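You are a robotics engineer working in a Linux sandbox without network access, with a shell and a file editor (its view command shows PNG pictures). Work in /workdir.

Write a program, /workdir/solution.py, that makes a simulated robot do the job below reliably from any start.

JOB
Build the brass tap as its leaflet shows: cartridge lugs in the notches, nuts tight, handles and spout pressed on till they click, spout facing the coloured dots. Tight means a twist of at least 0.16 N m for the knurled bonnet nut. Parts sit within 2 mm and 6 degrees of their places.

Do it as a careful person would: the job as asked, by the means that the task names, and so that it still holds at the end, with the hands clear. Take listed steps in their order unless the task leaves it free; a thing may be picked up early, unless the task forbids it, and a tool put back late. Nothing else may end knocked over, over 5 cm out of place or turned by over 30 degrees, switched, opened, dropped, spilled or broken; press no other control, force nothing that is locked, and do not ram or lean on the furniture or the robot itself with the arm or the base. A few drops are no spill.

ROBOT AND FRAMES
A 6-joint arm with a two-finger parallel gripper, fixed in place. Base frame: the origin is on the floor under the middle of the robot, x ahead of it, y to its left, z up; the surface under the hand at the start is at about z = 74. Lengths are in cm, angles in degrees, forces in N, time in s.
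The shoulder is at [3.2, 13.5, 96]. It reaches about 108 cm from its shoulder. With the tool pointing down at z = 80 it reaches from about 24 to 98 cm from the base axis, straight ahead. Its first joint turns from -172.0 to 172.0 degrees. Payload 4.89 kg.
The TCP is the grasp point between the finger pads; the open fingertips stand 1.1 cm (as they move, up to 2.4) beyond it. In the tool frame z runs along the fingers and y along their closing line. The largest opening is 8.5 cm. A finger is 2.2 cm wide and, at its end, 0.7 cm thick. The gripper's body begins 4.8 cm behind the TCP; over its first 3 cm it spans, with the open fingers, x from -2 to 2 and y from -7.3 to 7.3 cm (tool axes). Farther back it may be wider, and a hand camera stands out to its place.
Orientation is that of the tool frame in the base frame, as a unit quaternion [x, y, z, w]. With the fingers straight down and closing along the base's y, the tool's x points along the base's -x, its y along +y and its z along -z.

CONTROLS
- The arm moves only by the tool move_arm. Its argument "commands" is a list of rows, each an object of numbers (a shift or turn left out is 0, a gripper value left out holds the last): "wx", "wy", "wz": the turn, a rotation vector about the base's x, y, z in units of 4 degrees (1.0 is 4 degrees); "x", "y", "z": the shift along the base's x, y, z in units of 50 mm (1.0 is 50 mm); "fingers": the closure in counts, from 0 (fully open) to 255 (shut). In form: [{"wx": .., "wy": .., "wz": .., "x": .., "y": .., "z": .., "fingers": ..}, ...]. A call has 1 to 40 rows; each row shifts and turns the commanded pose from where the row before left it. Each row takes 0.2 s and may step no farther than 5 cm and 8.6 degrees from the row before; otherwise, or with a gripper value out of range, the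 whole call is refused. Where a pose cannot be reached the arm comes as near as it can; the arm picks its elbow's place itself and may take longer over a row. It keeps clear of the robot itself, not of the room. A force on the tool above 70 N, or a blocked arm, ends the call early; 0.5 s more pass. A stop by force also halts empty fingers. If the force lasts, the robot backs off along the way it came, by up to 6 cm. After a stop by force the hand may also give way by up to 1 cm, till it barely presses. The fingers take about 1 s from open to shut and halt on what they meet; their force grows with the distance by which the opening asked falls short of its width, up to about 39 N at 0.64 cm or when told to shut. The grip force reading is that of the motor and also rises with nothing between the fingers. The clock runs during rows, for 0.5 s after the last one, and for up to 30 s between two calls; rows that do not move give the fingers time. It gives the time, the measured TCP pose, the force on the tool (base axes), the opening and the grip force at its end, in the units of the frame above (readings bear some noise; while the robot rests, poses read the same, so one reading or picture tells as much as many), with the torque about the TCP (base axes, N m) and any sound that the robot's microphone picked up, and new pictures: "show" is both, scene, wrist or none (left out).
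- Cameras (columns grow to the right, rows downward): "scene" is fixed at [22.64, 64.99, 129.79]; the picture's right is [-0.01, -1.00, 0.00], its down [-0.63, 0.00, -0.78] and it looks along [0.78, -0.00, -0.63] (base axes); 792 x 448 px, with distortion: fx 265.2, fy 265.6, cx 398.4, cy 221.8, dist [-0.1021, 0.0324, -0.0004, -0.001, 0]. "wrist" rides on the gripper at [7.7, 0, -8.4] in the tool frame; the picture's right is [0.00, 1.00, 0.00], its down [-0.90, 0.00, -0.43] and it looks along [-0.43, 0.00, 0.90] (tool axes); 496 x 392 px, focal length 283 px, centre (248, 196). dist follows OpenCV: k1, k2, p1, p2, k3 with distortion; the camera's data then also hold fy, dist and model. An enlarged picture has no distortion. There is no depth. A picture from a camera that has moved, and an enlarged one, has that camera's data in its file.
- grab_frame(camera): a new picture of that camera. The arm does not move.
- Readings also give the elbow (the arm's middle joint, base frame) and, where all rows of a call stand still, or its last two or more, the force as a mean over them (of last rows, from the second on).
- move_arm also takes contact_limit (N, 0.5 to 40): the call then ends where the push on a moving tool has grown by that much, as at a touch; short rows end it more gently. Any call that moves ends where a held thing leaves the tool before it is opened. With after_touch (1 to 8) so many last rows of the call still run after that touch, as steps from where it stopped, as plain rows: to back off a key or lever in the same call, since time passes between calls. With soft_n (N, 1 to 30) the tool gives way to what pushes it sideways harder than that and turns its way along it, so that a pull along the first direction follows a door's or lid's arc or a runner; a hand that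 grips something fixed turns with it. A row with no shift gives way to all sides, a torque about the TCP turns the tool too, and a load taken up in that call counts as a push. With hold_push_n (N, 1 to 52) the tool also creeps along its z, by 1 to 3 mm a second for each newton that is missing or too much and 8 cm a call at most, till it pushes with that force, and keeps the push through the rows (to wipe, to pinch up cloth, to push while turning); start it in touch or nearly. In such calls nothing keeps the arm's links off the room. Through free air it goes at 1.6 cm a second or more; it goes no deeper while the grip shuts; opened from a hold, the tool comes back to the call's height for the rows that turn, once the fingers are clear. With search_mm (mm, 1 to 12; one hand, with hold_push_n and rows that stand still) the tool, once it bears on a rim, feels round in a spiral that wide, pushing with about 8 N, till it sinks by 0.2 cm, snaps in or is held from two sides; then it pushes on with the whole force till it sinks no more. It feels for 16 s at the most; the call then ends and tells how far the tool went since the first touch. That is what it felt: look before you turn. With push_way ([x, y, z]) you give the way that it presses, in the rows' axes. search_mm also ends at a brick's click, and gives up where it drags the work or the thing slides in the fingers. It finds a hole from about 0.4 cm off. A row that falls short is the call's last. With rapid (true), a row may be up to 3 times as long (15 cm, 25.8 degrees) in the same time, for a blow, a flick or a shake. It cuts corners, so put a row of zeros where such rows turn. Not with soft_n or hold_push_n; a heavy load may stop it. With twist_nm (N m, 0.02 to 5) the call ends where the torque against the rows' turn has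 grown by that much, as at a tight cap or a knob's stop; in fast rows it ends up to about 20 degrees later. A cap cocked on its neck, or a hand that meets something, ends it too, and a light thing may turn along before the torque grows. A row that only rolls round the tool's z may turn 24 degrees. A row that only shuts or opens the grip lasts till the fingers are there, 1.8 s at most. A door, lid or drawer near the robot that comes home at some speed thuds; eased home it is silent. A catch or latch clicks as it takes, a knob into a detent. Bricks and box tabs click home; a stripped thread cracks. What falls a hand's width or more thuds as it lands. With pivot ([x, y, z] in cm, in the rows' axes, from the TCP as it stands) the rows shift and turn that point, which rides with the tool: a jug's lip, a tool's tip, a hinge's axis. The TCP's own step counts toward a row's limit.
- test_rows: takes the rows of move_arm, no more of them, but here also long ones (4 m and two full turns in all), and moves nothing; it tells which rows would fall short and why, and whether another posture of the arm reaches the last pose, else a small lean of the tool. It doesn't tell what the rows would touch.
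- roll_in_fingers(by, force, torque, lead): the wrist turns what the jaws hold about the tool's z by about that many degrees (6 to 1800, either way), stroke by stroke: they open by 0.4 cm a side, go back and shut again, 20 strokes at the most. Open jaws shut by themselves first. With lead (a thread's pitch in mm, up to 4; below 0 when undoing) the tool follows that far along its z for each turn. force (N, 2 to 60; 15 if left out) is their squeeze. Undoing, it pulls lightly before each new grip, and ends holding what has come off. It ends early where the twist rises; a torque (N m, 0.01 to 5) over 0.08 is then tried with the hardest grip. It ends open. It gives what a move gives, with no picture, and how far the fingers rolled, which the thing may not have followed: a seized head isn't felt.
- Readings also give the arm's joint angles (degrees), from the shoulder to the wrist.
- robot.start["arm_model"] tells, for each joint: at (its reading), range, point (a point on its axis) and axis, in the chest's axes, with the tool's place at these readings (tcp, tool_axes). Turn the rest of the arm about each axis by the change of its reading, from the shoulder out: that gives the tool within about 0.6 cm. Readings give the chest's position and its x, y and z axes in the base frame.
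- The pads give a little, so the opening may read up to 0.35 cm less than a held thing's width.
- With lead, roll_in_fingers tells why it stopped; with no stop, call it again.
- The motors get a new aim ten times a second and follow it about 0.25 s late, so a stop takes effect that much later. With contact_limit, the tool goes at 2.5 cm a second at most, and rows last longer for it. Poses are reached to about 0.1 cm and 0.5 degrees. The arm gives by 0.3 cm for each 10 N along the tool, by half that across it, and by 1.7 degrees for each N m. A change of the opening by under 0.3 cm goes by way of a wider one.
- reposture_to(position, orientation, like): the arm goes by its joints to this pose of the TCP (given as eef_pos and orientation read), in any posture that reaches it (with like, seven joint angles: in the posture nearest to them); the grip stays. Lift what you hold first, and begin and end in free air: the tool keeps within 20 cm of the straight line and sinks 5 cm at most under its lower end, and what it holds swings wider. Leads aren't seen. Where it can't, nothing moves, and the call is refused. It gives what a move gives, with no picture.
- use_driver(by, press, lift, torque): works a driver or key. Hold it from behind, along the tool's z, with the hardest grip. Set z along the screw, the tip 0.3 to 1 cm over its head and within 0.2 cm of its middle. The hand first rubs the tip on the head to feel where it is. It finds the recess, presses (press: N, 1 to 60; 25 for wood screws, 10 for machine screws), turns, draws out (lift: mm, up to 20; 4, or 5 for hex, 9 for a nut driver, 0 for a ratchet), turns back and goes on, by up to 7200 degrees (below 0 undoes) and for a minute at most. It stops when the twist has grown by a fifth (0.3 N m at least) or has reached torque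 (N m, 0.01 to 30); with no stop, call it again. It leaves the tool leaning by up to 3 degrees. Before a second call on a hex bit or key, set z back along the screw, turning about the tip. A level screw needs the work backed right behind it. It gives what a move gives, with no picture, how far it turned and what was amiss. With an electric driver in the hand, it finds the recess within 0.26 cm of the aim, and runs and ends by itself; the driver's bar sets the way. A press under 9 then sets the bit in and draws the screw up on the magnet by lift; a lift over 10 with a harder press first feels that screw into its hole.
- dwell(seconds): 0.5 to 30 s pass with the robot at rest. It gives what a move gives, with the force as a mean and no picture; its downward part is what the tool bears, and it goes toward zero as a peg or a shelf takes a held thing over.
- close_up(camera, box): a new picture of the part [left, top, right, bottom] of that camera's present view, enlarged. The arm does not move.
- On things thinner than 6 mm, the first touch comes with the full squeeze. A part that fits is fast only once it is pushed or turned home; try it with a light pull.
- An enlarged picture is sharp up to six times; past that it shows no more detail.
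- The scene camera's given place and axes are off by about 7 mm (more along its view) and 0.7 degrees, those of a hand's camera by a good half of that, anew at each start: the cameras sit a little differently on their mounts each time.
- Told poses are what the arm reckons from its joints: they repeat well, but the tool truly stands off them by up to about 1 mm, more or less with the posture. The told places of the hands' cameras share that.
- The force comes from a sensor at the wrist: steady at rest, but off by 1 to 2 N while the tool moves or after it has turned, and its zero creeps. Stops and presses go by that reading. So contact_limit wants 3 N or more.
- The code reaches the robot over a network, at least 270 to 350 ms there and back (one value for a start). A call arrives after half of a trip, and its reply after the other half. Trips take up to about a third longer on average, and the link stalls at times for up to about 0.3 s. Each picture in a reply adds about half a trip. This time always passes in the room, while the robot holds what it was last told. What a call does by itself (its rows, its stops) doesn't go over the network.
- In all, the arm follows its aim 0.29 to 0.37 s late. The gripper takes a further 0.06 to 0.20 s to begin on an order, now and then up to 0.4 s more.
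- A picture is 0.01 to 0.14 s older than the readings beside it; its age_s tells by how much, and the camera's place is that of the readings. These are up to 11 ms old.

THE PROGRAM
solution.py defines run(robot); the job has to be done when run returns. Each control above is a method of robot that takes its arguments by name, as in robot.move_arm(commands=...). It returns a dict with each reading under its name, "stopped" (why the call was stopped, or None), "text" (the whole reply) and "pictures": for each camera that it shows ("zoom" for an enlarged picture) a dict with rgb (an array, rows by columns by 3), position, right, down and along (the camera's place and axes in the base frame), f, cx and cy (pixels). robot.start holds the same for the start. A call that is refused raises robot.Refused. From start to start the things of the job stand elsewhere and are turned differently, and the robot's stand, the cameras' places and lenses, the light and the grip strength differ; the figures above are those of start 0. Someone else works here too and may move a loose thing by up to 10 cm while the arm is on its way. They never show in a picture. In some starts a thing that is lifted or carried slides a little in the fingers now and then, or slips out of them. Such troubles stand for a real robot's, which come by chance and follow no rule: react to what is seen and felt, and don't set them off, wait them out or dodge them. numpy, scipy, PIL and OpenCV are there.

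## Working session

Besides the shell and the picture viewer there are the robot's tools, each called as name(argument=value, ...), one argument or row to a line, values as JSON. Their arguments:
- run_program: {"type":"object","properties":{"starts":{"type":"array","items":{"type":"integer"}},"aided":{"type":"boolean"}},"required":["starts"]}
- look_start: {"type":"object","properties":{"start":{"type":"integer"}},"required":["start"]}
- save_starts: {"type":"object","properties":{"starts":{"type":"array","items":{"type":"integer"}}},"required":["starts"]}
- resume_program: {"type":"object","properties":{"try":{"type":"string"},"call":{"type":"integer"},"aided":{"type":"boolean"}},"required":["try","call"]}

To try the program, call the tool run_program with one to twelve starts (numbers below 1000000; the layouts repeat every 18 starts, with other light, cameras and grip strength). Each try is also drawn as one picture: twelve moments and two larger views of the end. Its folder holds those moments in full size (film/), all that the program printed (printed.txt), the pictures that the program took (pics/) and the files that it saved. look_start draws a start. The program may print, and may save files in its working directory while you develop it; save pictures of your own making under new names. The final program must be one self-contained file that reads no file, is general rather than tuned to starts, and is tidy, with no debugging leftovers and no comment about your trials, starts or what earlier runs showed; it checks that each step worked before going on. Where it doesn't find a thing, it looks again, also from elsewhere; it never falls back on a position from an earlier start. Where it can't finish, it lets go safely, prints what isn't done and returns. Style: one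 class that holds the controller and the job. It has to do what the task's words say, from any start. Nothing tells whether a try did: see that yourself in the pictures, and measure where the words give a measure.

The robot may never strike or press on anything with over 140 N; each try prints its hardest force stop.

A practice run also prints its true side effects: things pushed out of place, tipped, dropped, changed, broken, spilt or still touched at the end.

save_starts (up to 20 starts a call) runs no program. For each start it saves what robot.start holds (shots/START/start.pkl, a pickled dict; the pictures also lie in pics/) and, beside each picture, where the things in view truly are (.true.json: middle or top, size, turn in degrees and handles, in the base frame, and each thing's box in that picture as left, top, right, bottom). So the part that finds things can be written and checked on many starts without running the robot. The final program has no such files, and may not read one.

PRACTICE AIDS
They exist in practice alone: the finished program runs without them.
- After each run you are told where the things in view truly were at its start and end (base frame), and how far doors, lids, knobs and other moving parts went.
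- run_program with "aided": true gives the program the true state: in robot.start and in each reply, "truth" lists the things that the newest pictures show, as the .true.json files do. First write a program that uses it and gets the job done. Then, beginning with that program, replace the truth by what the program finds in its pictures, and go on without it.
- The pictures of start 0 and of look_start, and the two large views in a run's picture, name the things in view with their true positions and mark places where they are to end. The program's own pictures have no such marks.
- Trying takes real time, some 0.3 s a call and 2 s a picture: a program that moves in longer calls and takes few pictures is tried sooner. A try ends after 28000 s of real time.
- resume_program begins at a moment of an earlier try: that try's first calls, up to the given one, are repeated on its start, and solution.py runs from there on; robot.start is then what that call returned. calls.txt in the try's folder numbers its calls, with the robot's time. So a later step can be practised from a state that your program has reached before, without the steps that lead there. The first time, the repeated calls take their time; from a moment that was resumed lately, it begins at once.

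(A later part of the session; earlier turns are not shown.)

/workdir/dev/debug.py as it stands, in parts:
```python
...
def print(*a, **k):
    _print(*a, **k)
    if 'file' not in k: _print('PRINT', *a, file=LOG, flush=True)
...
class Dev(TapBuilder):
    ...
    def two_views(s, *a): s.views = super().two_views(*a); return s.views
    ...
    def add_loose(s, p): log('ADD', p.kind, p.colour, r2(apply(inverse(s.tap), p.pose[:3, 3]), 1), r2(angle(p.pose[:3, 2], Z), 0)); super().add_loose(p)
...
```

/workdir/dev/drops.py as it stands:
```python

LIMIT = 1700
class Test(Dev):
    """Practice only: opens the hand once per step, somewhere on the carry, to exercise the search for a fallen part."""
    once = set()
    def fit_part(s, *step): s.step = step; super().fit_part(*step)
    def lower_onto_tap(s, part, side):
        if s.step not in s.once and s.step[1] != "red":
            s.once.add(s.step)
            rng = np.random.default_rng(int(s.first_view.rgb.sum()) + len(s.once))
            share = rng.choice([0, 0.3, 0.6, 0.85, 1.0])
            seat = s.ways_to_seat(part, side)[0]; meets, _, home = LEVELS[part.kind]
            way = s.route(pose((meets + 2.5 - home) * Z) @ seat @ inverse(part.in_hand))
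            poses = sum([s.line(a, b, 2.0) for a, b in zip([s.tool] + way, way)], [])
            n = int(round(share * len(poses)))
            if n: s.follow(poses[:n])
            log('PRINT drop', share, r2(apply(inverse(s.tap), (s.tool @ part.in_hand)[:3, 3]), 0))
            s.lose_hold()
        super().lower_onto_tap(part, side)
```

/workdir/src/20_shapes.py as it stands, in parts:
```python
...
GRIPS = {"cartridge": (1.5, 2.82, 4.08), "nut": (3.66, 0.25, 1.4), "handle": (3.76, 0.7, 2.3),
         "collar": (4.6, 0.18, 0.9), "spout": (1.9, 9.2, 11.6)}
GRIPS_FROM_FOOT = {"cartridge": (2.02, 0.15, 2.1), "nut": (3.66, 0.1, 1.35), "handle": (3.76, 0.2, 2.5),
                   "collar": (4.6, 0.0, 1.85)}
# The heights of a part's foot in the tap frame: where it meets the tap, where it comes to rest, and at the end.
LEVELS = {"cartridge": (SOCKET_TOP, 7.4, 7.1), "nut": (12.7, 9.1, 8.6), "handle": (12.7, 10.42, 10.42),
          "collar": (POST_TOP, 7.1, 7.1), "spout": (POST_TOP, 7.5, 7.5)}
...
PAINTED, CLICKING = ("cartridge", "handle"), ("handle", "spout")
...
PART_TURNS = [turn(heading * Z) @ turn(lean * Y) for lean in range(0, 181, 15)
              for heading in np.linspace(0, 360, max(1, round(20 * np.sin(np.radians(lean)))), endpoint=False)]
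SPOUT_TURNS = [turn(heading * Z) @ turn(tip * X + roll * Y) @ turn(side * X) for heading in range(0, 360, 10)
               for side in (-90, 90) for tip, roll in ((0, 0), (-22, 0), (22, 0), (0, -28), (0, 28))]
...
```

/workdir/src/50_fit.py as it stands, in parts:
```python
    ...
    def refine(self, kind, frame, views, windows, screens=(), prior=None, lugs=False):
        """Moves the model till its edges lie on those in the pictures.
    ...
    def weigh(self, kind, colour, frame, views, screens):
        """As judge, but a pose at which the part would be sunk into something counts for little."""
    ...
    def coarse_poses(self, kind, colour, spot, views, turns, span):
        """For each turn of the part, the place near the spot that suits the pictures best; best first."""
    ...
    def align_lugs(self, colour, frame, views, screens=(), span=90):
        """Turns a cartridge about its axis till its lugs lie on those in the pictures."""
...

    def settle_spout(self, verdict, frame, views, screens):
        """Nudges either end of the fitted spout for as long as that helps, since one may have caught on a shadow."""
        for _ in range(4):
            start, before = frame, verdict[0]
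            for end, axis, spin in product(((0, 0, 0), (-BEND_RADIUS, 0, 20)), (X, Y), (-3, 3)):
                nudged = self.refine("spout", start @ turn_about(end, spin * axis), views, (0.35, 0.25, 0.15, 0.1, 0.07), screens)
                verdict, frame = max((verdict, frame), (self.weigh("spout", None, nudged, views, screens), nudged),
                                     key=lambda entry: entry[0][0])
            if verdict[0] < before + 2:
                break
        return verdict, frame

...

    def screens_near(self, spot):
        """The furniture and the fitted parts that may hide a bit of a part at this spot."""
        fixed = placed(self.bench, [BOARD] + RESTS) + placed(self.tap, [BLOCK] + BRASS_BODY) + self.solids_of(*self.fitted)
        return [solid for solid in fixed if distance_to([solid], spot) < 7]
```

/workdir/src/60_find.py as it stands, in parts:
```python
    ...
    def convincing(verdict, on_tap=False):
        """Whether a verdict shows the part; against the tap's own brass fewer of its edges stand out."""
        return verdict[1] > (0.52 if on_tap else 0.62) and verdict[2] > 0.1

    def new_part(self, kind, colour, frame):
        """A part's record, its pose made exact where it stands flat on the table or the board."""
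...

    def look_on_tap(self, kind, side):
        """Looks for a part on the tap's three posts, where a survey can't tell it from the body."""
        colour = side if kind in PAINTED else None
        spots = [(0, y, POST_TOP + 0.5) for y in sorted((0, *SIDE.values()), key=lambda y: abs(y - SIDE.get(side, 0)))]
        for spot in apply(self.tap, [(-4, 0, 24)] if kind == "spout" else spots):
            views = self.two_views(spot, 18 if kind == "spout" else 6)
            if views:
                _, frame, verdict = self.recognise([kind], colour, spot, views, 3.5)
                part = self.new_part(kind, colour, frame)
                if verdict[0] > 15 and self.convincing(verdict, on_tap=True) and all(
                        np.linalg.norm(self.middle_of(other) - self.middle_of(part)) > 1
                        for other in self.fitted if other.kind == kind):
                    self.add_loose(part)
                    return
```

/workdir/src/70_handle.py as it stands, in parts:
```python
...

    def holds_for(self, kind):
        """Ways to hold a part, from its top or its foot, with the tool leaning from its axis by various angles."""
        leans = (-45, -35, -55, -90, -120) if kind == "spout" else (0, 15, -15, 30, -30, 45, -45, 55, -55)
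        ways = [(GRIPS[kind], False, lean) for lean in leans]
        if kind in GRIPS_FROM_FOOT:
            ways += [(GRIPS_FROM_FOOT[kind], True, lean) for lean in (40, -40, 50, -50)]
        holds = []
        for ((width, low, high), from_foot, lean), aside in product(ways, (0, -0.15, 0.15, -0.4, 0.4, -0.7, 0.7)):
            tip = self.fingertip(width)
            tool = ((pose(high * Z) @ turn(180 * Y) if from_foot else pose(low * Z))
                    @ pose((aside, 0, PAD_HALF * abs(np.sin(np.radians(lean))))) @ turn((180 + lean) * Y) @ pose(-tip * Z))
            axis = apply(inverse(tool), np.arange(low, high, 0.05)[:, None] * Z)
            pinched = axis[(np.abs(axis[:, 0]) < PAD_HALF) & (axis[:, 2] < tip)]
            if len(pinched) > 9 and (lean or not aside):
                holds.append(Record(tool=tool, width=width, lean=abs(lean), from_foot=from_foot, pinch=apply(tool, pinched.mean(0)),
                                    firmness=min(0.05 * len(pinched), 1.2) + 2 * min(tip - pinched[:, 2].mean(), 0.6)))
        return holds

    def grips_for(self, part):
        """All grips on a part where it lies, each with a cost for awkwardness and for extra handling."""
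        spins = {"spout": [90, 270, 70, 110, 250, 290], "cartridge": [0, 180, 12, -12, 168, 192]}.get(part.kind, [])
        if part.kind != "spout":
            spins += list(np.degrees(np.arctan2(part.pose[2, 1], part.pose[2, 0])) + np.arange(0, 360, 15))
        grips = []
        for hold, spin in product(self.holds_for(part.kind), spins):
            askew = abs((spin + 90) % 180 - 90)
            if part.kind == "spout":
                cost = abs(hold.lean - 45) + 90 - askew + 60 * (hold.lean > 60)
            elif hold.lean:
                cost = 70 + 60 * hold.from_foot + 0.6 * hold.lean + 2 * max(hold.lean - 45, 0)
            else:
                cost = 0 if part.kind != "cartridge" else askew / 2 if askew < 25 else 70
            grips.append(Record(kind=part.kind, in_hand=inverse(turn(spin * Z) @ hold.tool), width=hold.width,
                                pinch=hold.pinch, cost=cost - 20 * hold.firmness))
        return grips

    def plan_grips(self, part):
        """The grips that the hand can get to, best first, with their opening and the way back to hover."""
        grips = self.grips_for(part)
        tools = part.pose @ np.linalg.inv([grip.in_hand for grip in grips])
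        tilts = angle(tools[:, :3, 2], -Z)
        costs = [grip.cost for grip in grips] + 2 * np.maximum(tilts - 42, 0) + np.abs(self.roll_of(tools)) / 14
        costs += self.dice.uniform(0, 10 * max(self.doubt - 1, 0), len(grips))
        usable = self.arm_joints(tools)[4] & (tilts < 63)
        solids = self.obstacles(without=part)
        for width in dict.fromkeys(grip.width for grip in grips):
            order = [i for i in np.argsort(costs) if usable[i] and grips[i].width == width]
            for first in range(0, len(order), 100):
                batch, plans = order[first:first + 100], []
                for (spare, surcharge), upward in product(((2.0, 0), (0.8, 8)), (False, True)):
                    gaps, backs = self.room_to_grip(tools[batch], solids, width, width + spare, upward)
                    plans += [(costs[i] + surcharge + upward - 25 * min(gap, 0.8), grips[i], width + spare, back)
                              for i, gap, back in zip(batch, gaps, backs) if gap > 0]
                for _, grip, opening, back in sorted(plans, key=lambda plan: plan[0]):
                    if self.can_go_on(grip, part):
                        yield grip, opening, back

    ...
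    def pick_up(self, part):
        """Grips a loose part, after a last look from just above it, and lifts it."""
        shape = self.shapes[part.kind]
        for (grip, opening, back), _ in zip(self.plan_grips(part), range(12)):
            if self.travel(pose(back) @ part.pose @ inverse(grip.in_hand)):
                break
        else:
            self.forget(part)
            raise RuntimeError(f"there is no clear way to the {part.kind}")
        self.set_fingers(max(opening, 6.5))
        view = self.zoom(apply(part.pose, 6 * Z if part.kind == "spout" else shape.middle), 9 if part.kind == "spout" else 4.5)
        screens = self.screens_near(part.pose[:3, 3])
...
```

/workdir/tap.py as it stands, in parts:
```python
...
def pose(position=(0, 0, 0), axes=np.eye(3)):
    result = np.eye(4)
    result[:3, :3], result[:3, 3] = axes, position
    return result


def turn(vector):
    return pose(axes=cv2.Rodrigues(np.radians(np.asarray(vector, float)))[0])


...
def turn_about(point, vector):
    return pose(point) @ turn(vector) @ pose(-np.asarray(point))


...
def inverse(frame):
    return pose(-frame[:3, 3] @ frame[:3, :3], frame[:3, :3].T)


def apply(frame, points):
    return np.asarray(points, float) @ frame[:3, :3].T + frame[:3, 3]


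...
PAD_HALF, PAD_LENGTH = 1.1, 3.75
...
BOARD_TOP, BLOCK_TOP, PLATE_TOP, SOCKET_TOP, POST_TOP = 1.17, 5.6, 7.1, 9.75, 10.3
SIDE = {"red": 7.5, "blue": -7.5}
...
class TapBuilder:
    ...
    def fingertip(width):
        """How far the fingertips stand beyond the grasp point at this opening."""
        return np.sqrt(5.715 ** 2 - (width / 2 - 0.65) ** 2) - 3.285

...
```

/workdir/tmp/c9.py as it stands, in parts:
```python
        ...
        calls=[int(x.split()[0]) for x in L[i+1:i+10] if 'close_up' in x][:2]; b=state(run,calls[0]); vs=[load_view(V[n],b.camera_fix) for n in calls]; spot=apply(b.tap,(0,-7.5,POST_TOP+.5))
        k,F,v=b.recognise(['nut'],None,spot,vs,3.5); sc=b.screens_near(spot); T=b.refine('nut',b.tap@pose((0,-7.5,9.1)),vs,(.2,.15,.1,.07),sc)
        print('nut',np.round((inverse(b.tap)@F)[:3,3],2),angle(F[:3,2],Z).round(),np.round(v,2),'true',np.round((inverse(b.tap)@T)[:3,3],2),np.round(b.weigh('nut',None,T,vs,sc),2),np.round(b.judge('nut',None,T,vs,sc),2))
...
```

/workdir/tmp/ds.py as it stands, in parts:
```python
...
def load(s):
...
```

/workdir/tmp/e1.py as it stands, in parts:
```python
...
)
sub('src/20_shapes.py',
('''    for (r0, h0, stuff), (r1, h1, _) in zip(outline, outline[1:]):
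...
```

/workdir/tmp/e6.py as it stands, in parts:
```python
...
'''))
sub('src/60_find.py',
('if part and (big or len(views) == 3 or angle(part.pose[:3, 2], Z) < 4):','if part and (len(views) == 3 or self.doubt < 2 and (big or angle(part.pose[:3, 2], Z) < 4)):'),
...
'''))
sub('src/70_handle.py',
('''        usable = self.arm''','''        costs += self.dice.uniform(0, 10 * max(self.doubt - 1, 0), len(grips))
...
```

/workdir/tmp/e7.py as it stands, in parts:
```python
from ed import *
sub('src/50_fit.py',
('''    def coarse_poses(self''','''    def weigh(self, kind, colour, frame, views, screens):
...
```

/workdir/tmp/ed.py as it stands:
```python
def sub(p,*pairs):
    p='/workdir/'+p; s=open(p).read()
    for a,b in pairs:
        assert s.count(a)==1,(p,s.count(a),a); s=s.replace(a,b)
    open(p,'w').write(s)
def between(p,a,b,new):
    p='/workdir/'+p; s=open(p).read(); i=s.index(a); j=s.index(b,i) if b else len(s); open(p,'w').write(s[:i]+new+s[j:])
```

View /workdir/tmp/m.jpg

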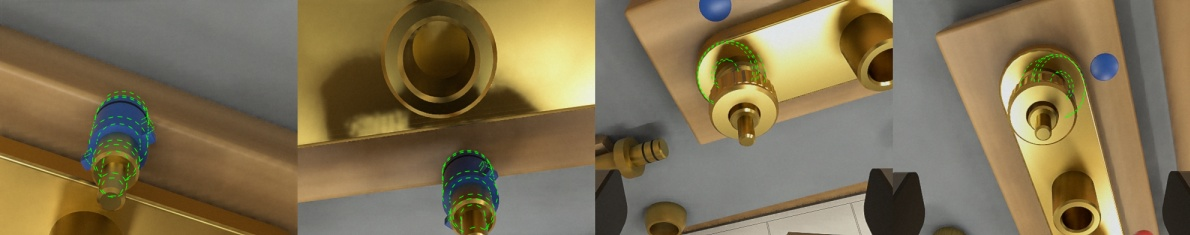

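```bash
cd /workdir && python3 - <<'EOF'
import pickle
s=pickle.load(open('shots/0/start.pkl','rb'))
print([(j['range']) for j in s['arm_model']['joints']] if 'joints' in s['arm_model'] else str(s['arm_model'])[:900])
EOF
cat > tmp/e9.py <<'EOF'
from ed import *
between('src/50_fit.py','    def settle_spout(','    def screens_near(','''    def settle(self, kind, colour, frame, views, screens):
        """Nudges a fitted model for as long as that helps, since it may have caught on a shadow or a wrong edge."""
        nudges = [pose(way * axis) for axis, way in product((X, Y, Z), (-0.45, 0.45))]
        if kind == "spout":
            nudges = [turn_about(end, way * axis) for end, axis, way in product((0 * Z, 20 * Z - 5 * X), (X, Y), (-3, 3))]
        best = (self.weigh(kind, colour, frame, views, screens), frame)
        for _ in range(4):
            verdict, frame = best
            frames = [self.refine(kind, frame @ nudge, views, (0.3, 0.22, 0.15, 0.1, 0.07), screens) for nudge in nudges]
            best = max([best] + [(self.weigh(kind, colour, nudged, views, screens), nudged) for nudged in frames],
                       key=lambda entry: entry[0][0])
            if best[0][0] < verdict[0] + 2:
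                break
        return best

    def recognise(self, kinds, colour, spot, views, span, guesses=()):
        """The kind and pose of the part near the spot, lying any way round, with what judge says of it."""
        screens = self.screens_near(spot)
        found = []
        for kind in kinds:
            big, starts = kind == "spout", []
            for frame in self.coarse_poses(kind, colour, spot, views, SPOUT_TURNS if big else PART_TURNS, span):
                if len(starts) < 7 and all(np.abs(frame - other)[:3, ::2][:, not big:].max() > 0.2 for other in starts):
                    starts.append(frame)
            windows = (1.0, 0.8, 0.6, 0.4) * big + (0.3, 0.25, 0.2, 0.15, 0.1, 0.07)
            frames = [self.refine(kind, frame, views, windows, screens) for frame in starts + list(guesses)]
            frame = max(frames, key=lambda frame: self.weigh(kind, colour, frame, views, screens)[0])
            found.append((*self.settle(kind, colour, frame, views, screens), kind))
        verdict, frame, kind = max(found, key=lambda entry: entry[0][0])
        if kind == "cartridge":
            frame = self.align_lugs(colour, frame, views, screens)
        return kind, self.refine(kind, frame, views, (0.07, 0.05, 0.05), screens, lugs=True), verdict

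''')
between('src/60_find.py','    def look_on_tap(',None,'''    def look_on_tap(self, kind, side):
        """Looks for a part on the tap's three posts, where a survey can't tell it from the body."""
        colour, big = side if kind in PAINTED else None, kind == "spout"
        meets, rests, _ = LEVELS[kind]
        if big:
            ways_up = [turn(heading * Z) for heading in range(0, 360, 30)]
        else:
            ways_up = [np.eye(4), turn_about(self.shapes[kind].middle, 180 * X)]
        for y in sorted((0, *SIDE.values()), key=lambda y: abs(y - SIDE.get(side, 0)))[:1 if big else 3]:
            spot = apply(self.tap, (-4, 0, 24) if big else (0, y, POST_TOP + 0.5))
            views = self.two_views(spot, 18 if big else 6)
            if not views:
                continue
            guesses = [self.tap @ pose((0, y, level)) @ way for level, way in product((meets, rests), ways_up)]
            _, frame, verdict = self.recognise([kind], colour, spot, views, 3.5, guesses)
            part = self.new_part(kind, colour, frame)
            if verdict[0] > 15 and self.convincing(verdict, on_tap=True):
                self.add_loose(part)
                return
''')
between('src/70_handle.py','    def holds_for(','    def plan_grips(','''    def holds_for(self, kind):
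        """Ways to hold a part, from its top, its side or its foot, each with a cost for the handling that it takes."""
        if kind == "spout":
            ways = [(GRIPS[kind], False, -lean, abs(lean - 45) + 60 * (lean > 60)) for lean in (45, 35, 55, 90, 120)]
        else:
            ways = [(GRIPS[kind], False, 0, 0)]
            for side in (1, -1):
                ways += [(GRIPS[kind], False, side * lean, cost) for lean, cost in LEANING_GRIP_COSTS.items()]
                ways += [(GRIPS_FROM_FOOT[kind], True, side * lean, 130 + lean) for lean in (40, 50)]
        holds = []
        for ((width, low, high), from_foot, lean, cost), aside in product(ways, (0, -0.15, 0.15, -0.4, 0.4, -0.7, 0.7)):
            tip = self.fingertip(width)
            tool = ((pose(high * Z) @ turn(180 * Y) if from_foot else pose(low * Z))
                    @ pose((aside, 0, PAD_HALF * abs(np.sin(np.radians(lean))))) @ turn((180 + lean) * Y) @ pose(-tip * Z))
            axis = apply(inverse(tool), np.arange(low, high, 0.05)[:, None] * Z)
            pinched = axis[(np.abs(axis[:, 0]) < PAD_HALF) & (axis[:, 2] < tip - 0.01)]
            if len(pinched) > 9 and (lean or not aside):
                firmness = min(0.05 * len(pinched), 1.2) + 2 * min(tip - pinched[:, 2].mean(), 0.6)
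                holds.append(Record(tool=tool, width=width, pinch=apply(tool, pinched.mean(0)), cost=cost - 20 * firmness))
        shape = self.shapes[kind]
        for side, aside in product((90, -90), (0, -0.5, 0.5)) if kind != "spout" else ():
            tool = pose(shape.middle) @ turn(90 * Z) @ turn(side * X) @ pose((aside, 0, 0.6 - self.fingertip(shape.height)))
            holds.append(Record(tool=tool, width=shape.height, pinch=shape.middle, cost=END_TO_END_COST + 10 * abs(aside)))
        return holds

    def grips_for(self, part):
        """All grips on a part where it lies: its holds, turned round its axis."""
        spins = {"spout": [90, 270, 70, 110, 250, 290], "cartridge": [0, 180, 12, -12, 168, 192]}.get(part.kind, [])
        if part.kind != "spout":
            spins += list(np.degrees(np.arctan2(part.pose[2, 1], part.pose[2, 0])) + np.arange(0, 360, 15))
        grips = []
        for hold, spin in product(self.holds_for(part.kind), spins):
            askew, cost = abs((spin + 90) % 180 - 90), hold.cost
            if part.kind == "spout":
                cost += 90 - askew
            elif part.kind == "cartridge" and hold.tool[2, 2] < -0.99:
                cost += askew / 2 if askew < 25 else 70
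            grips.append(Record(kind=part.kind, in_hand=inverse(turn(spin * Z) @ hold.tool), width=hold.width,
                                pinch=hold.pinch, cost=cost))
        return grips

''')
sub('src/70_handle.py',
('''        for (grip, opening, back), _''','''        for (grip, opening, back), _'''),
('for (spare, surcharge), upward in product(((2.0, 0), (0.8, 8)), (False, True)):','for (spare, surcharge), upward in product(((2.0, 0), (0.8, 8)), (False, True)):'))
sub('src/20_shapes.py',
('''# The heights of a part's foot''','''# What a grip costs that needs a second one: by the tool's lean from the part's axis, and across the part's two ends.
LEANING_GRIP_COSTS, END_TO_END_COST = {15: 79, 30: 88, 45: 97, 55: 123, 90: 165}, 190
# The heights of a part's foot'''))
EOF
cd tmp && python3 e9.py && cd .. && ./build.sh dev/debug.py dev/drops.py && export OMP_NUM_THREADS=1 OPENBLAS_NUM_THREADS=1 && sed -i "s/b.recognise(\['nut'\],None,spot,vs,3.5)/b.recognise(['nut'],None,spot,vs,3.5,[b.tap@pose((0,-7.5,9.1))])/" tmp/c9.py && python3 tmp/c9.py | grep -v "^ *\[" ; head -50 tmp/t9.py
```

```text
{'at': [11.55, 10.41, 0.0, 89.58, 100.02, 89.99, 11.55], 'range': [[-170.0, 170.0], [-95.0, 112.0], [0.0, 0.0], [2.0, 164.0], [-66.0, 273.0], [-170.0, 170.0], [-175.0, 175.0]], 'point': [[6.0, 0.0, 0.0], [3.24, 13.52, 0.0], [3.24, 13.52, 0.0], [13.39, 2.22, 41.8], [51.21, 9.95, 35.0], [48.67, 22.4, 35.0], [58.47, 24.4, 25.0]], 'axis': [[0.0, 0.0, 1.0], [-0.2002, 0.9797, 0.0], [0.0, 0.0, 0.0], [-0.2002, 0.9797, 0.0], [0.2002, -0.9797, 0.0], [-0.9797, -0.2002, -0.0004], [0.0004, 0.0003, -1.0]], 'slides': [False, False, False, False, False, False, False], 'tcp': [58.47, 24.41, 10.8], 'tool_axes': [[-1.0, 0.0, -0.0004], [0.0, 1.0, 0.0003], [0.0004, 0.0003, -1.0]]}
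IDENT [5.2, 0.3, 5.5] 2 ('cartridge', 'blue', 5.2) [155, 159] [4.98 0.38 5.59] [33.59  0.9   0.52] true [4.98 0.37 5.59] [33.7   0.9   0.53]
IDENT [5.2, 0.3, 5.5] 3 ('cartridge', 'blue', 4.1) [155, 159, 162] [4.98 0.38 5.59] [51.62  0.9   0.51] true [4.98 0.37 5.59] [51.76  0.9   0.52]
nut [ 0.02 -7.45  8.95] 1.0 [49.29  0.88  0.85] true [ 0.02 -7.45  8.95] [49.25  0.88  0.85] [49.25  0.88  0.85]
nut [ 0.01 -7.46  9.01] 1.0 [47.77  0.89  0.77] true [ 0.01 -7.46  9.01] [47.69  0.88  0.77] [47.69  0.88  0.77]
2310 usable 244
1.5 136 [0.22 0.39 0.39 0.52 0.77] [array([1.26, 1.48]), array([1.26, 1.48]), array([1.18, 1.4 ]), array([1.18, 1.4 ])]
2.02 48 [-1.93 -1.92 -1.9  -1.9  -1.8 ] [array([-1.93, -1.83]), array([-1.93, -1.83]), array([-1.93, -1.83]), array([-1.93, -1.83])]
30
from ds import *
import sys
import time
fits={}; [fits.update(pickle.load(open(f,'rb'))) for f in ('fits_18.pkl','fits_27.pkl')]
for s in [int(a) for a in sys.argv[1:]] or sorted(RUNS):
    b,D=load(s); b.find_leaflet(D['survey']); msg=str(s); t=time.time()
    b.loose=[b.new_part(fits[s,i][0],p['colour'],fits[s,i][1]) for i,p in enumerate(D['parts']) if fits[s,i][2][0]>10]
    for kind,side in STEPS:
        ps=b.matching(kind,side)
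        if not ps: continue
        p=min(ps,key=lambda part: angle(part.pose[:3, 2], Z)); g=next(b.plan_grips(p),None); b.forget(p)
        if g is None: msg+=' | %s NONE'%kind; continue
        ld=g[0]; tool=p.pose@inverse(ld.in_hand)
        gap=b.clearance(tool@pose(-.7*Z),b.obstacles(),g[1])[0]
        if not b.fit_to_mount(ld) or angle(tool[:3,2],-Z)>5 and kind!='spout' or gap<.7 or not b.ways_to_seat(ld,side):
            msg+=' | %s %s lean%.0f tilt%.0f roll%.0f open%.1f gap%.2f %s'%(kind,'' if b.fit_to_mount(ld) else 'STAGE',angle(ld.in_hand[:3,2],-Z),angle(tool[:3,2],-Z),b.roll_of(tool),g[1]-ld.width,gap,'' if b.ways_to_seat(ld,side) else 'noseat')
        b.fitted.append(Record(kind=kind,pose=b.seat_of(kind,side)))
    print(msg,'%.0fs'%(time.time()-t))
```

```bash
cd /workdir; cat tmp/ds.py; cat tmp/t2.py; cat tmp/st.py
```

```text
import pickle,glob,sys,cv2,numpy as np,os
sys.path.insert(0,'/workdir')
from tap import *
import tap as T
RUNS={int(p.split('start')[1].split('/')[0]):p for p in glob.glob('/workdir/runs/01[789]_*/data.pkl')}
class Fake:
    def __init__(s,st): s.start=st
ST=pickle.load(open('/workdir/shots/0/start.pkl','rb'))
def view(v):
    d=dict(v); d['rgb']=cv2.imdecode(d.pop('jpg'),1); d['cache']={}; return Record(**d)
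_b=None
def load(s):
    global _b
    D=pickle.load(open(RUNS[s],'rb'))
    b=TapBuilder(Fake(ST)); b.tap=D['tap']; b.camera_fix=D['fix']
    D['survey']=[view(v) for v in D['survey']]; b.first_view=D['survey'][0]
    for p in D['parts']:
        p['views']=[view(v) for v in p['views']]
        n=p['truth']['name']; p['kind']=[k for k in ('cartridge','nut','handle','collar','spout') if k in n][0]
        p['colour']='red' if n.startswith('red') else 'blue' if n.startswith('blue') else None
    pts=apply(b.tap,grid(range(-8,21,2),range(-36,37,2),(1.2,)))
    S=np.vstack([b.sample(v.rgb,b.project(v,pts)[0]) for v in D['survey']]).astype(np.float32); S=S[S.min(1)>15]
    L=np.log(S+3); b.white=np.median(L-L.mean(1,keepdims=True),0); D['grey']=np.median(S,0)
    return b,D
def mont(ims,cols,name='/workdir/tmp/a.png',scale=1):
    ims=[cv2.resize(np.ascontiguousarray(i),None,fx=scale,fy=scale,interpolation=cv2.INTER_AREA) for i in ims]
    while len(ims)%cols: ims.append(ims[0]*0)
    cv2.imwrite(name,np.vstack([np.hstack(ims[i:i+cols]) for i in range(0,len(ims),cols)])[...,::-1])
from ds import *
import time
def draw(b,kind,F,v):
    im=v.rgb.copy(); e=b.edges_of(b.shapes[kind],F,v,b.screens_near(F[:3,3]),True); px,n,L,sc=b.across_edges(v,e)
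    for p,nn,l,s in zip(px,n,L,sc):
        t=nn[::-1]*(1,-1)*l*s*.3; cv2.line(im,tuple(np.round((p-t)*16).astype(int)),tuple(np.round((p+t)*16).astype(int)),(0,255,0),1,cv2.LINE_AA,4)
    return im
if __name__=='__main__':
  ims=[]; out={}
  for s in map(int,sys.argv[1:]):
    b,D=load(s)
    for i,p in enumerate(D['parts']):
        t=time.time(); kinds=['spout'] if p['kind']=='spout' else ['cartridge','handle'] if p['colour'] else ['nut','collar']
        k,F,v=b.recognise(kinds,p['colour'],p['guess'],p['views'][:2],5 if p['kind']=='spout' else 2)
        c=apply(F,b.shapes[k].middle); tr=p['truth']; out[s,i]=(k,F,v)
        print(s,i,k,'OK' if k==p['kind'] else 'WRONG',(c-tr['centre']).round(2),'tilt %.1f/%s'%(angle(F[:3,2],Z),tr['tilt']),'yaw %.1f'%((np.degrees(np.arctan2(F[1,0],F[0,0]))-tr['yaw']+90)%180-90) if k=='cartridge' else '',np.round(v,2),'%.1fs'%(time.time()-t))
        ims+=[draw(b,k,F,w) for w in p['views']]
  mont(ims[:24],6,scale=.65); pickle.dump(out,open('fits_%s.pkl'%sys.argv[1],'wb'))
from ds import *
fits={}; [fits.update(pickle.load(open(f,'rb'))) for f in ('fits_18.pkl','fits_27.pkl')]
S={}
for s in sorted(RUNS):
    D=pickle.load(open(RUNS[s],'rb'))
    for i,p in enumerate(D['parts']):
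        k,F,v=fits[s,i]; tr=p['truth']
        if p['after']['centre']!=tr['centre']: continue
        e=abs(angle(F[:3,2],Z)-tr['tilt'])
        if e>3 or k not in tr['name']: print(s,i,k,tr['tilt'],round(e,1),np.round(v,2))
        S.setdefault(k,[]).append([e,v[1],v[2],(F[2,3]-D['tap'][2,3]-(1.17 if tr['foot_top_z'][0]>75 else 0)) if tr['tilt']==0 else np.nan])
for k,a in S.items(): a=np.array(a); print(k,'tilt mean/max',a[:,0].mean().round(1),a[:,0].max().round(1),'edge min',a[:,1].min().round(2),'col min',a[:,2].min().round(2),'dz',np.nanmean(a[:,3]).round(2),np.nanstd(a[:,3]).round(2))
```

```bash
cd /workdir && ls -la . src dev tmp runs | head -150 && wc -l src/*.py && cat build.sh
```

```text
.:
total 228
drwxr-xr-x  9 agent agent  4096 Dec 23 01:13 .
drwxr-xr-x 22 root  root   4096 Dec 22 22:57 ..
-rwxr-xr-x  1 agent agent   141 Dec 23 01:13 build.sh
drwxr-xr-x  2 agent agent  4096 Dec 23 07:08 dev
drwxr-xr-x  2 agent agent  4096 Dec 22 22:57 pics
drwxr-xr-x 66 agent agent  4096 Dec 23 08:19 runs
drwxr-xr-x 20 agent agent  4096 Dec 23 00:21 shots
-rw-r--r--  1 agent agent 93027 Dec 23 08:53 solution.py
drwxr-xr-x  2 agent agent  4096 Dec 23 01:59 src
drwxr-xr-x  3 agent agent  4096 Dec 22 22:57 start0
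-rw-r--r--  1 agent agent 86058 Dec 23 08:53 tap.py
drwxr-xr-x  2 agent agent  4096 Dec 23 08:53 tmp

dev:
total 28
drwxr-xr-x 2 agent agent 4096 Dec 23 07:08 .
drwxr-xr-x 9 agent agent 4096 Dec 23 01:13 ..
-rw-r--r-- 1 agent agent 2220 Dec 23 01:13 collect.py
-rw-r--r-- 1 agent agent 5954 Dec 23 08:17 debug.py
-rw-r--r-- 1 agent agent 1015 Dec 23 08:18 drops.py
-rw-r--r-- 1 agent agent  764 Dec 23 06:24 paths.py

runs:
total 264
drwxr-xr-x 66 agent agent 4096 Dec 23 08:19 .
drwxr-xr-x  9 agent agent 4096 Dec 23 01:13 ..
drwxr-xr-x  3 agent agent 4096 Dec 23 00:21 002_start1
drwxr-xr-x  4 agent agent 4096 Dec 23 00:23 003_start13
drwxr-xr-x  4 agent agent 4096 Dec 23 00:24 004_start13
drwxr-xr-x  4 agent agent 4096 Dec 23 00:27 005_start13
drwxr-xr-x  4 agent agent 4096 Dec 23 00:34 006_start13
drwxr-xr-x  4 agent agent 4096 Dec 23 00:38 007_start13
drwxr-xr-x  4 agent agent 4096 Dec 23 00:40 008_start13
drwxr-xr-x  4 agent agent 4096 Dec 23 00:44 009_start13
drwxr-xr-x  4 agent agent 4096 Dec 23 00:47 010_start13
drwxr-xr-x  4 agent agent 4096 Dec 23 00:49 011_start13
drwxr-xr-x  4 agent agent 4096 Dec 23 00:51 012_start13
drwxr-xr-x  4 agent agent 4096 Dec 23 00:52 013_start13
drwxr-xr-x  4 agent agent 4096 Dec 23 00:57 014_start13
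drwxr-xr-x  4 agent agent 4096 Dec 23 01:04 015_start13
drwxr-xr-x  4 agent agent 4096 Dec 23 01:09 016_start13
drwxr-xr-x  4 agent agent 4096 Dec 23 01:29 017_start18
drwxr-xr-x  4 agent agent 4096 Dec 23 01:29 017_start31
drwxr-xr-x  4 agent agent 4096 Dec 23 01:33 018_start19
drwxr-xr-x  4 agent agent 4096 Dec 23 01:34 018_start20
drwxr-xr-x  4 agent agent 4096 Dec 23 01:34 018_start21
drwxr-xr-x  4 agent agent 4096 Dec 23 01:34 018_start22
drwxr-xr-x  4 agent agent 4096 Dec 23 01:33 018_start23
drwxr-xr-x  4 agent agent 4096 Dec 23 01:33 018_start26
drwxr-xr-x  4 agent agent 4096 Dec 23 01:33 018_start28
drwxr-xr-x  4 agent agent 4096 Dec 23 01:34 018_start29
drwxr-xr-x  4 agent agent 4096 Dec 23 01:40 019_start24
drwxr-xr-x  4 agent agent 4096 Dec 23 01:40 019_start25
drwxr-xr-x  4 agent agent 4096 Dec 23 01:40 019_start27
drwxr-xr-x  4 agent agent 4096 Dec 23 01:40 019_start30
drwxr-xr-x  4 agent agent 4096 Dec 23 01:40 019_start32
drwxr-xr-x  4 agent agent 4096 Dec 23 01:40 019_start33
drwxr-xr-x  4 agent agent 4096 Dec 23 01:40 019_start34
drwxr-xr-x  4 agent agent 4096 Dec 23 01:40 019_start35
drwxr-xr-x  4 agent agent 4096 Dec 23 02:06 020_start1
drwxr-xr-x  4 agent agent 4096 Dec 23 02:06 020_start3
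drwxr-xr-x  4 agent agent 4096 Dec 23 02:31 021_start1
drwxr-xr-x  4 agent agent 4096 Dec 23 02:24 021_start3
drwxr-xr-x  4 agent agent 4096 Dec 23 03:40 022_start10
drwxr-xr-x  4 agent agent 4096 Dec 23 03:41 022_start13
drwxr-xr-x  4 agent agent 4096 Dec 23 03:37 022_start15
drwxr-xr-x  4 agent agent 4096 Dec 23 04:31 022_start2
drwxr-xr-x  4 agent agent 4096 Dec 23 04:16 022_start4
drwxr-xr-x  4 agent agent 4096 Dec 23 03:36 022_start8
drwxr-xr-x  4 agent agent 4096 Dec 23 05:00 023_start0
drwxr-xr-x  4 agent agent 4096 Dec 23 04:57 023_start11
drwxr-xr-x  4 agent agent 4096 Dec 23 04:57 023_start12
drwxr-xr-x  4 agent agent 4096 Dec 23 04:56 023_start5
drwxr-xr-x  4 agent agent 4096 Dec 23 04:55 023_start7
drwxr-xr-x  4 agent agent 4096 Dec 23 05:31 024_start14
drwxr-xr-x  4 agent agent 4096 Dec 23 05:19 024_start16
drwxr-xr-x  4 agent agent 4096 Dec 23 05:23 024_start17
drwxr-xr-x  4 agent agent 4096 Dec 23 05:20 024_start6
drwxr-xr-x  4 agent agent 4096 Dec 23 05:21 024_start9
drwxr-xr-x  4 agent agent 4096 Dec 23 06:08 025_start17
drwxr-xr-x  4 agent agent 4096 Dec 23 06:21 025_start6
drwxr-xr-x  4 agent agent 4096 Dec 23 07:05 026_start17
drwxr-xr-x  4 agent agent 4096 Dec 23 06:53 026_start6
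drwxr-xr-x  4 agent agent 4096 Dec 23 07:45 027_start17
drwxr-xr-x  4 agent agent 4096 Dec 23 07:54 027_start2
drwxr-xr-x  4 agent agent 4096 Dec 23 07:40 027_start9
drwxr-xr-x  4 agent agent 4096 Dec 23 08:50 028_start12
drwxr-xr-x  4 agent agent 4096 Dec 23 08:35 028_start16
drwxr-xr-x  4 agent agent 4096 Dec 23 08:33 028_start5
drwxr-xr-x  4 agent agent 4096 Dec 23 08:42 028_start9

src:
total 112
drwxr-xr-x 2 agent agent  4096 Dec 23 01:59 .
drwxr-xr-x 9 agent agent  4096 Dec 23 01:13 ..
-rw-r--r-- 1 agent agent  4834 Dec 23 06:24 10_head.py
-rw-r--r-- 1 agent agent  7645 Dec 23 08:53 20_shapes.py
-rw-r--r-- 1 agent agent 12984 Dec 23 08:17 30_arm.py
-rw-r--r-- 1 agent agent 12261 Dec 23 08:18 40_camera.py
-rw-r--r-- 1 agent agent 15773 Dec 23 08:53 50_fit.py
-rw-r--r-- 1 agent agent  9962 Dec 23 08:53 60_find.py
-rw-r--r-- 1 agent agent 13160 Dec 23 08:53 70_handle.py
-rw-r--r-- 1 agent agent  9391 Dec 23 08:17 80_job.py
-rw-r--r-- 1 agent agent    48 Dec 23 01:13 90_run.py

tmp:
total 11564
drwxr-xr-x 2 agent agent    4096 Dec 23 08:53 .
drwxr-xr-x 9 agent agent    4096 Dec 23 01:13 ..
-rw-r--r-- 1 agent agent 1449830 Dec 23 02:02 a.png
-rw-r--r-- 1 agent agent     669 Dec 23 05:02 c1.py
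-rw-r--r-- 1 agent agent     282 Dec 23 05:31 c2.py
-rw-r--r-- 1 agent agent     534 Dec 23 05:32 c3.py
-rw-r--r-- 1 agent agent    1264 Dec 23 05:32 c4.py
-rw-r--r-- 1 agent agent     545 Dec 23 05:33 c5.py
-rw-r--r-- 1 agent agent    1234 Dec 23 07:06 c6.py
-rw-r--r-- 1 agent agent    1009 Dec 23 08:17 c7.py
-rw-r--r-- 1 agent agent    1288 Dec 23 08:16 c8.py
-rw-r--r-- 1 agent agent    2219 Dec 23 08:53 c9.py
-rw-r--r-- 1 agent agent    1959 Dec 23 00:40 cal.py
-rw-r--r-- 1 agent agent     232 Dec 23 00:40 cal13.npy
-rw-r--r-- 1 agent agent     795 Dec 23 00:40 cal2.py
-rw-r--r-- 1 agent agent    1507 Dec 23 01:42 ds.py
-rw-r--r-- 1 agent agent     465 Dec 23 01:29 dv.py
-rw-r--r-- 1 agent agent    4388 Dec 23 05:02 e1.py
-rw-r--r-- 1 agent agent    1466 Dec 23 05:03 e2.py
-rw-r--r-- 1 agent agent    1254 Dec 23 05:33 e3.py
-rw-r--r-- 1 agent agent     176 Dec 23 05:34 e4.py
-rw-r--r-- 1 agent agent    9423 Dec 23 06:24 e5.py
-rw-r--r-- 1 agent agent    2478 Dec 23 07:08 e6.py
-rw-r--r-- 1 agent agent    2461 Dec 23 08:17 e7.py
-rw-r--r-- 1 agent agent     451 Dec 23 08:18 e8.py
-rw-r--r-- 1 agent agent    6874 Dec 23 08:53 e9.py
-rw-r--r-- 1 agent agent     313 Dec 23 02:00 ed.py
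-rw-r--r-- 1 agent agent   16655 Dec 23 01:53 fits_18.pkl
-rw-r--r-- 1 agent agent   16655 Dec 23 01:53 fits_27.pkl
-rw-r--r-- 1 agent agent    1999 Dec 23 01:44 fits_31.pkl
-rw-r--r-- 1 agent agent     478 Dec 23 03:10 l1.py
-rw-r--r-- 1 agent agent    2442 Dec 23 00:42 lib0.py
-rw-r--r-- 1 agent agent   80375 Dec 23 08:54 m.jpg
-rw-r--r-- 1 agent agent  903998 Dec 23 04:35 m.png
-rw-r--r-- 1 agent agent     807 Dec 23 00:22 m.py
-rw-r--r-- 1 agent agent     570 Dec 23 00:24 mont.py
-rw-r--r-- 1 agent agent    5380 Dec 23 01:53 o1.txt
-rw-r--r-- 1 agent agent    5331 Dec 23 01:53 o2.txt
-rw-r--r-- 1 agent agent    2633 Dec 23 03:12 o7.txt
-rw-r--r-- 1 agent agent     988 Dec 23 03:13 o9.txt
  132 src/10_head.py
  111 src/20_shapes.py
  242 src/30_arm.py
  213 src/40_camera.py
  238 src/50_fit.py
  172 src/60_find.py
  218 src/70_handle.py
  196 src/80_job.py
    4 src/90_run.py
 1526 total
#!/bin/bash
cd /workdir; cat src/*.py > tap.py; cat tap.py "$@" > solution.py; python3 -c "import ast;ast.parse(open('solution.py').read())"
```

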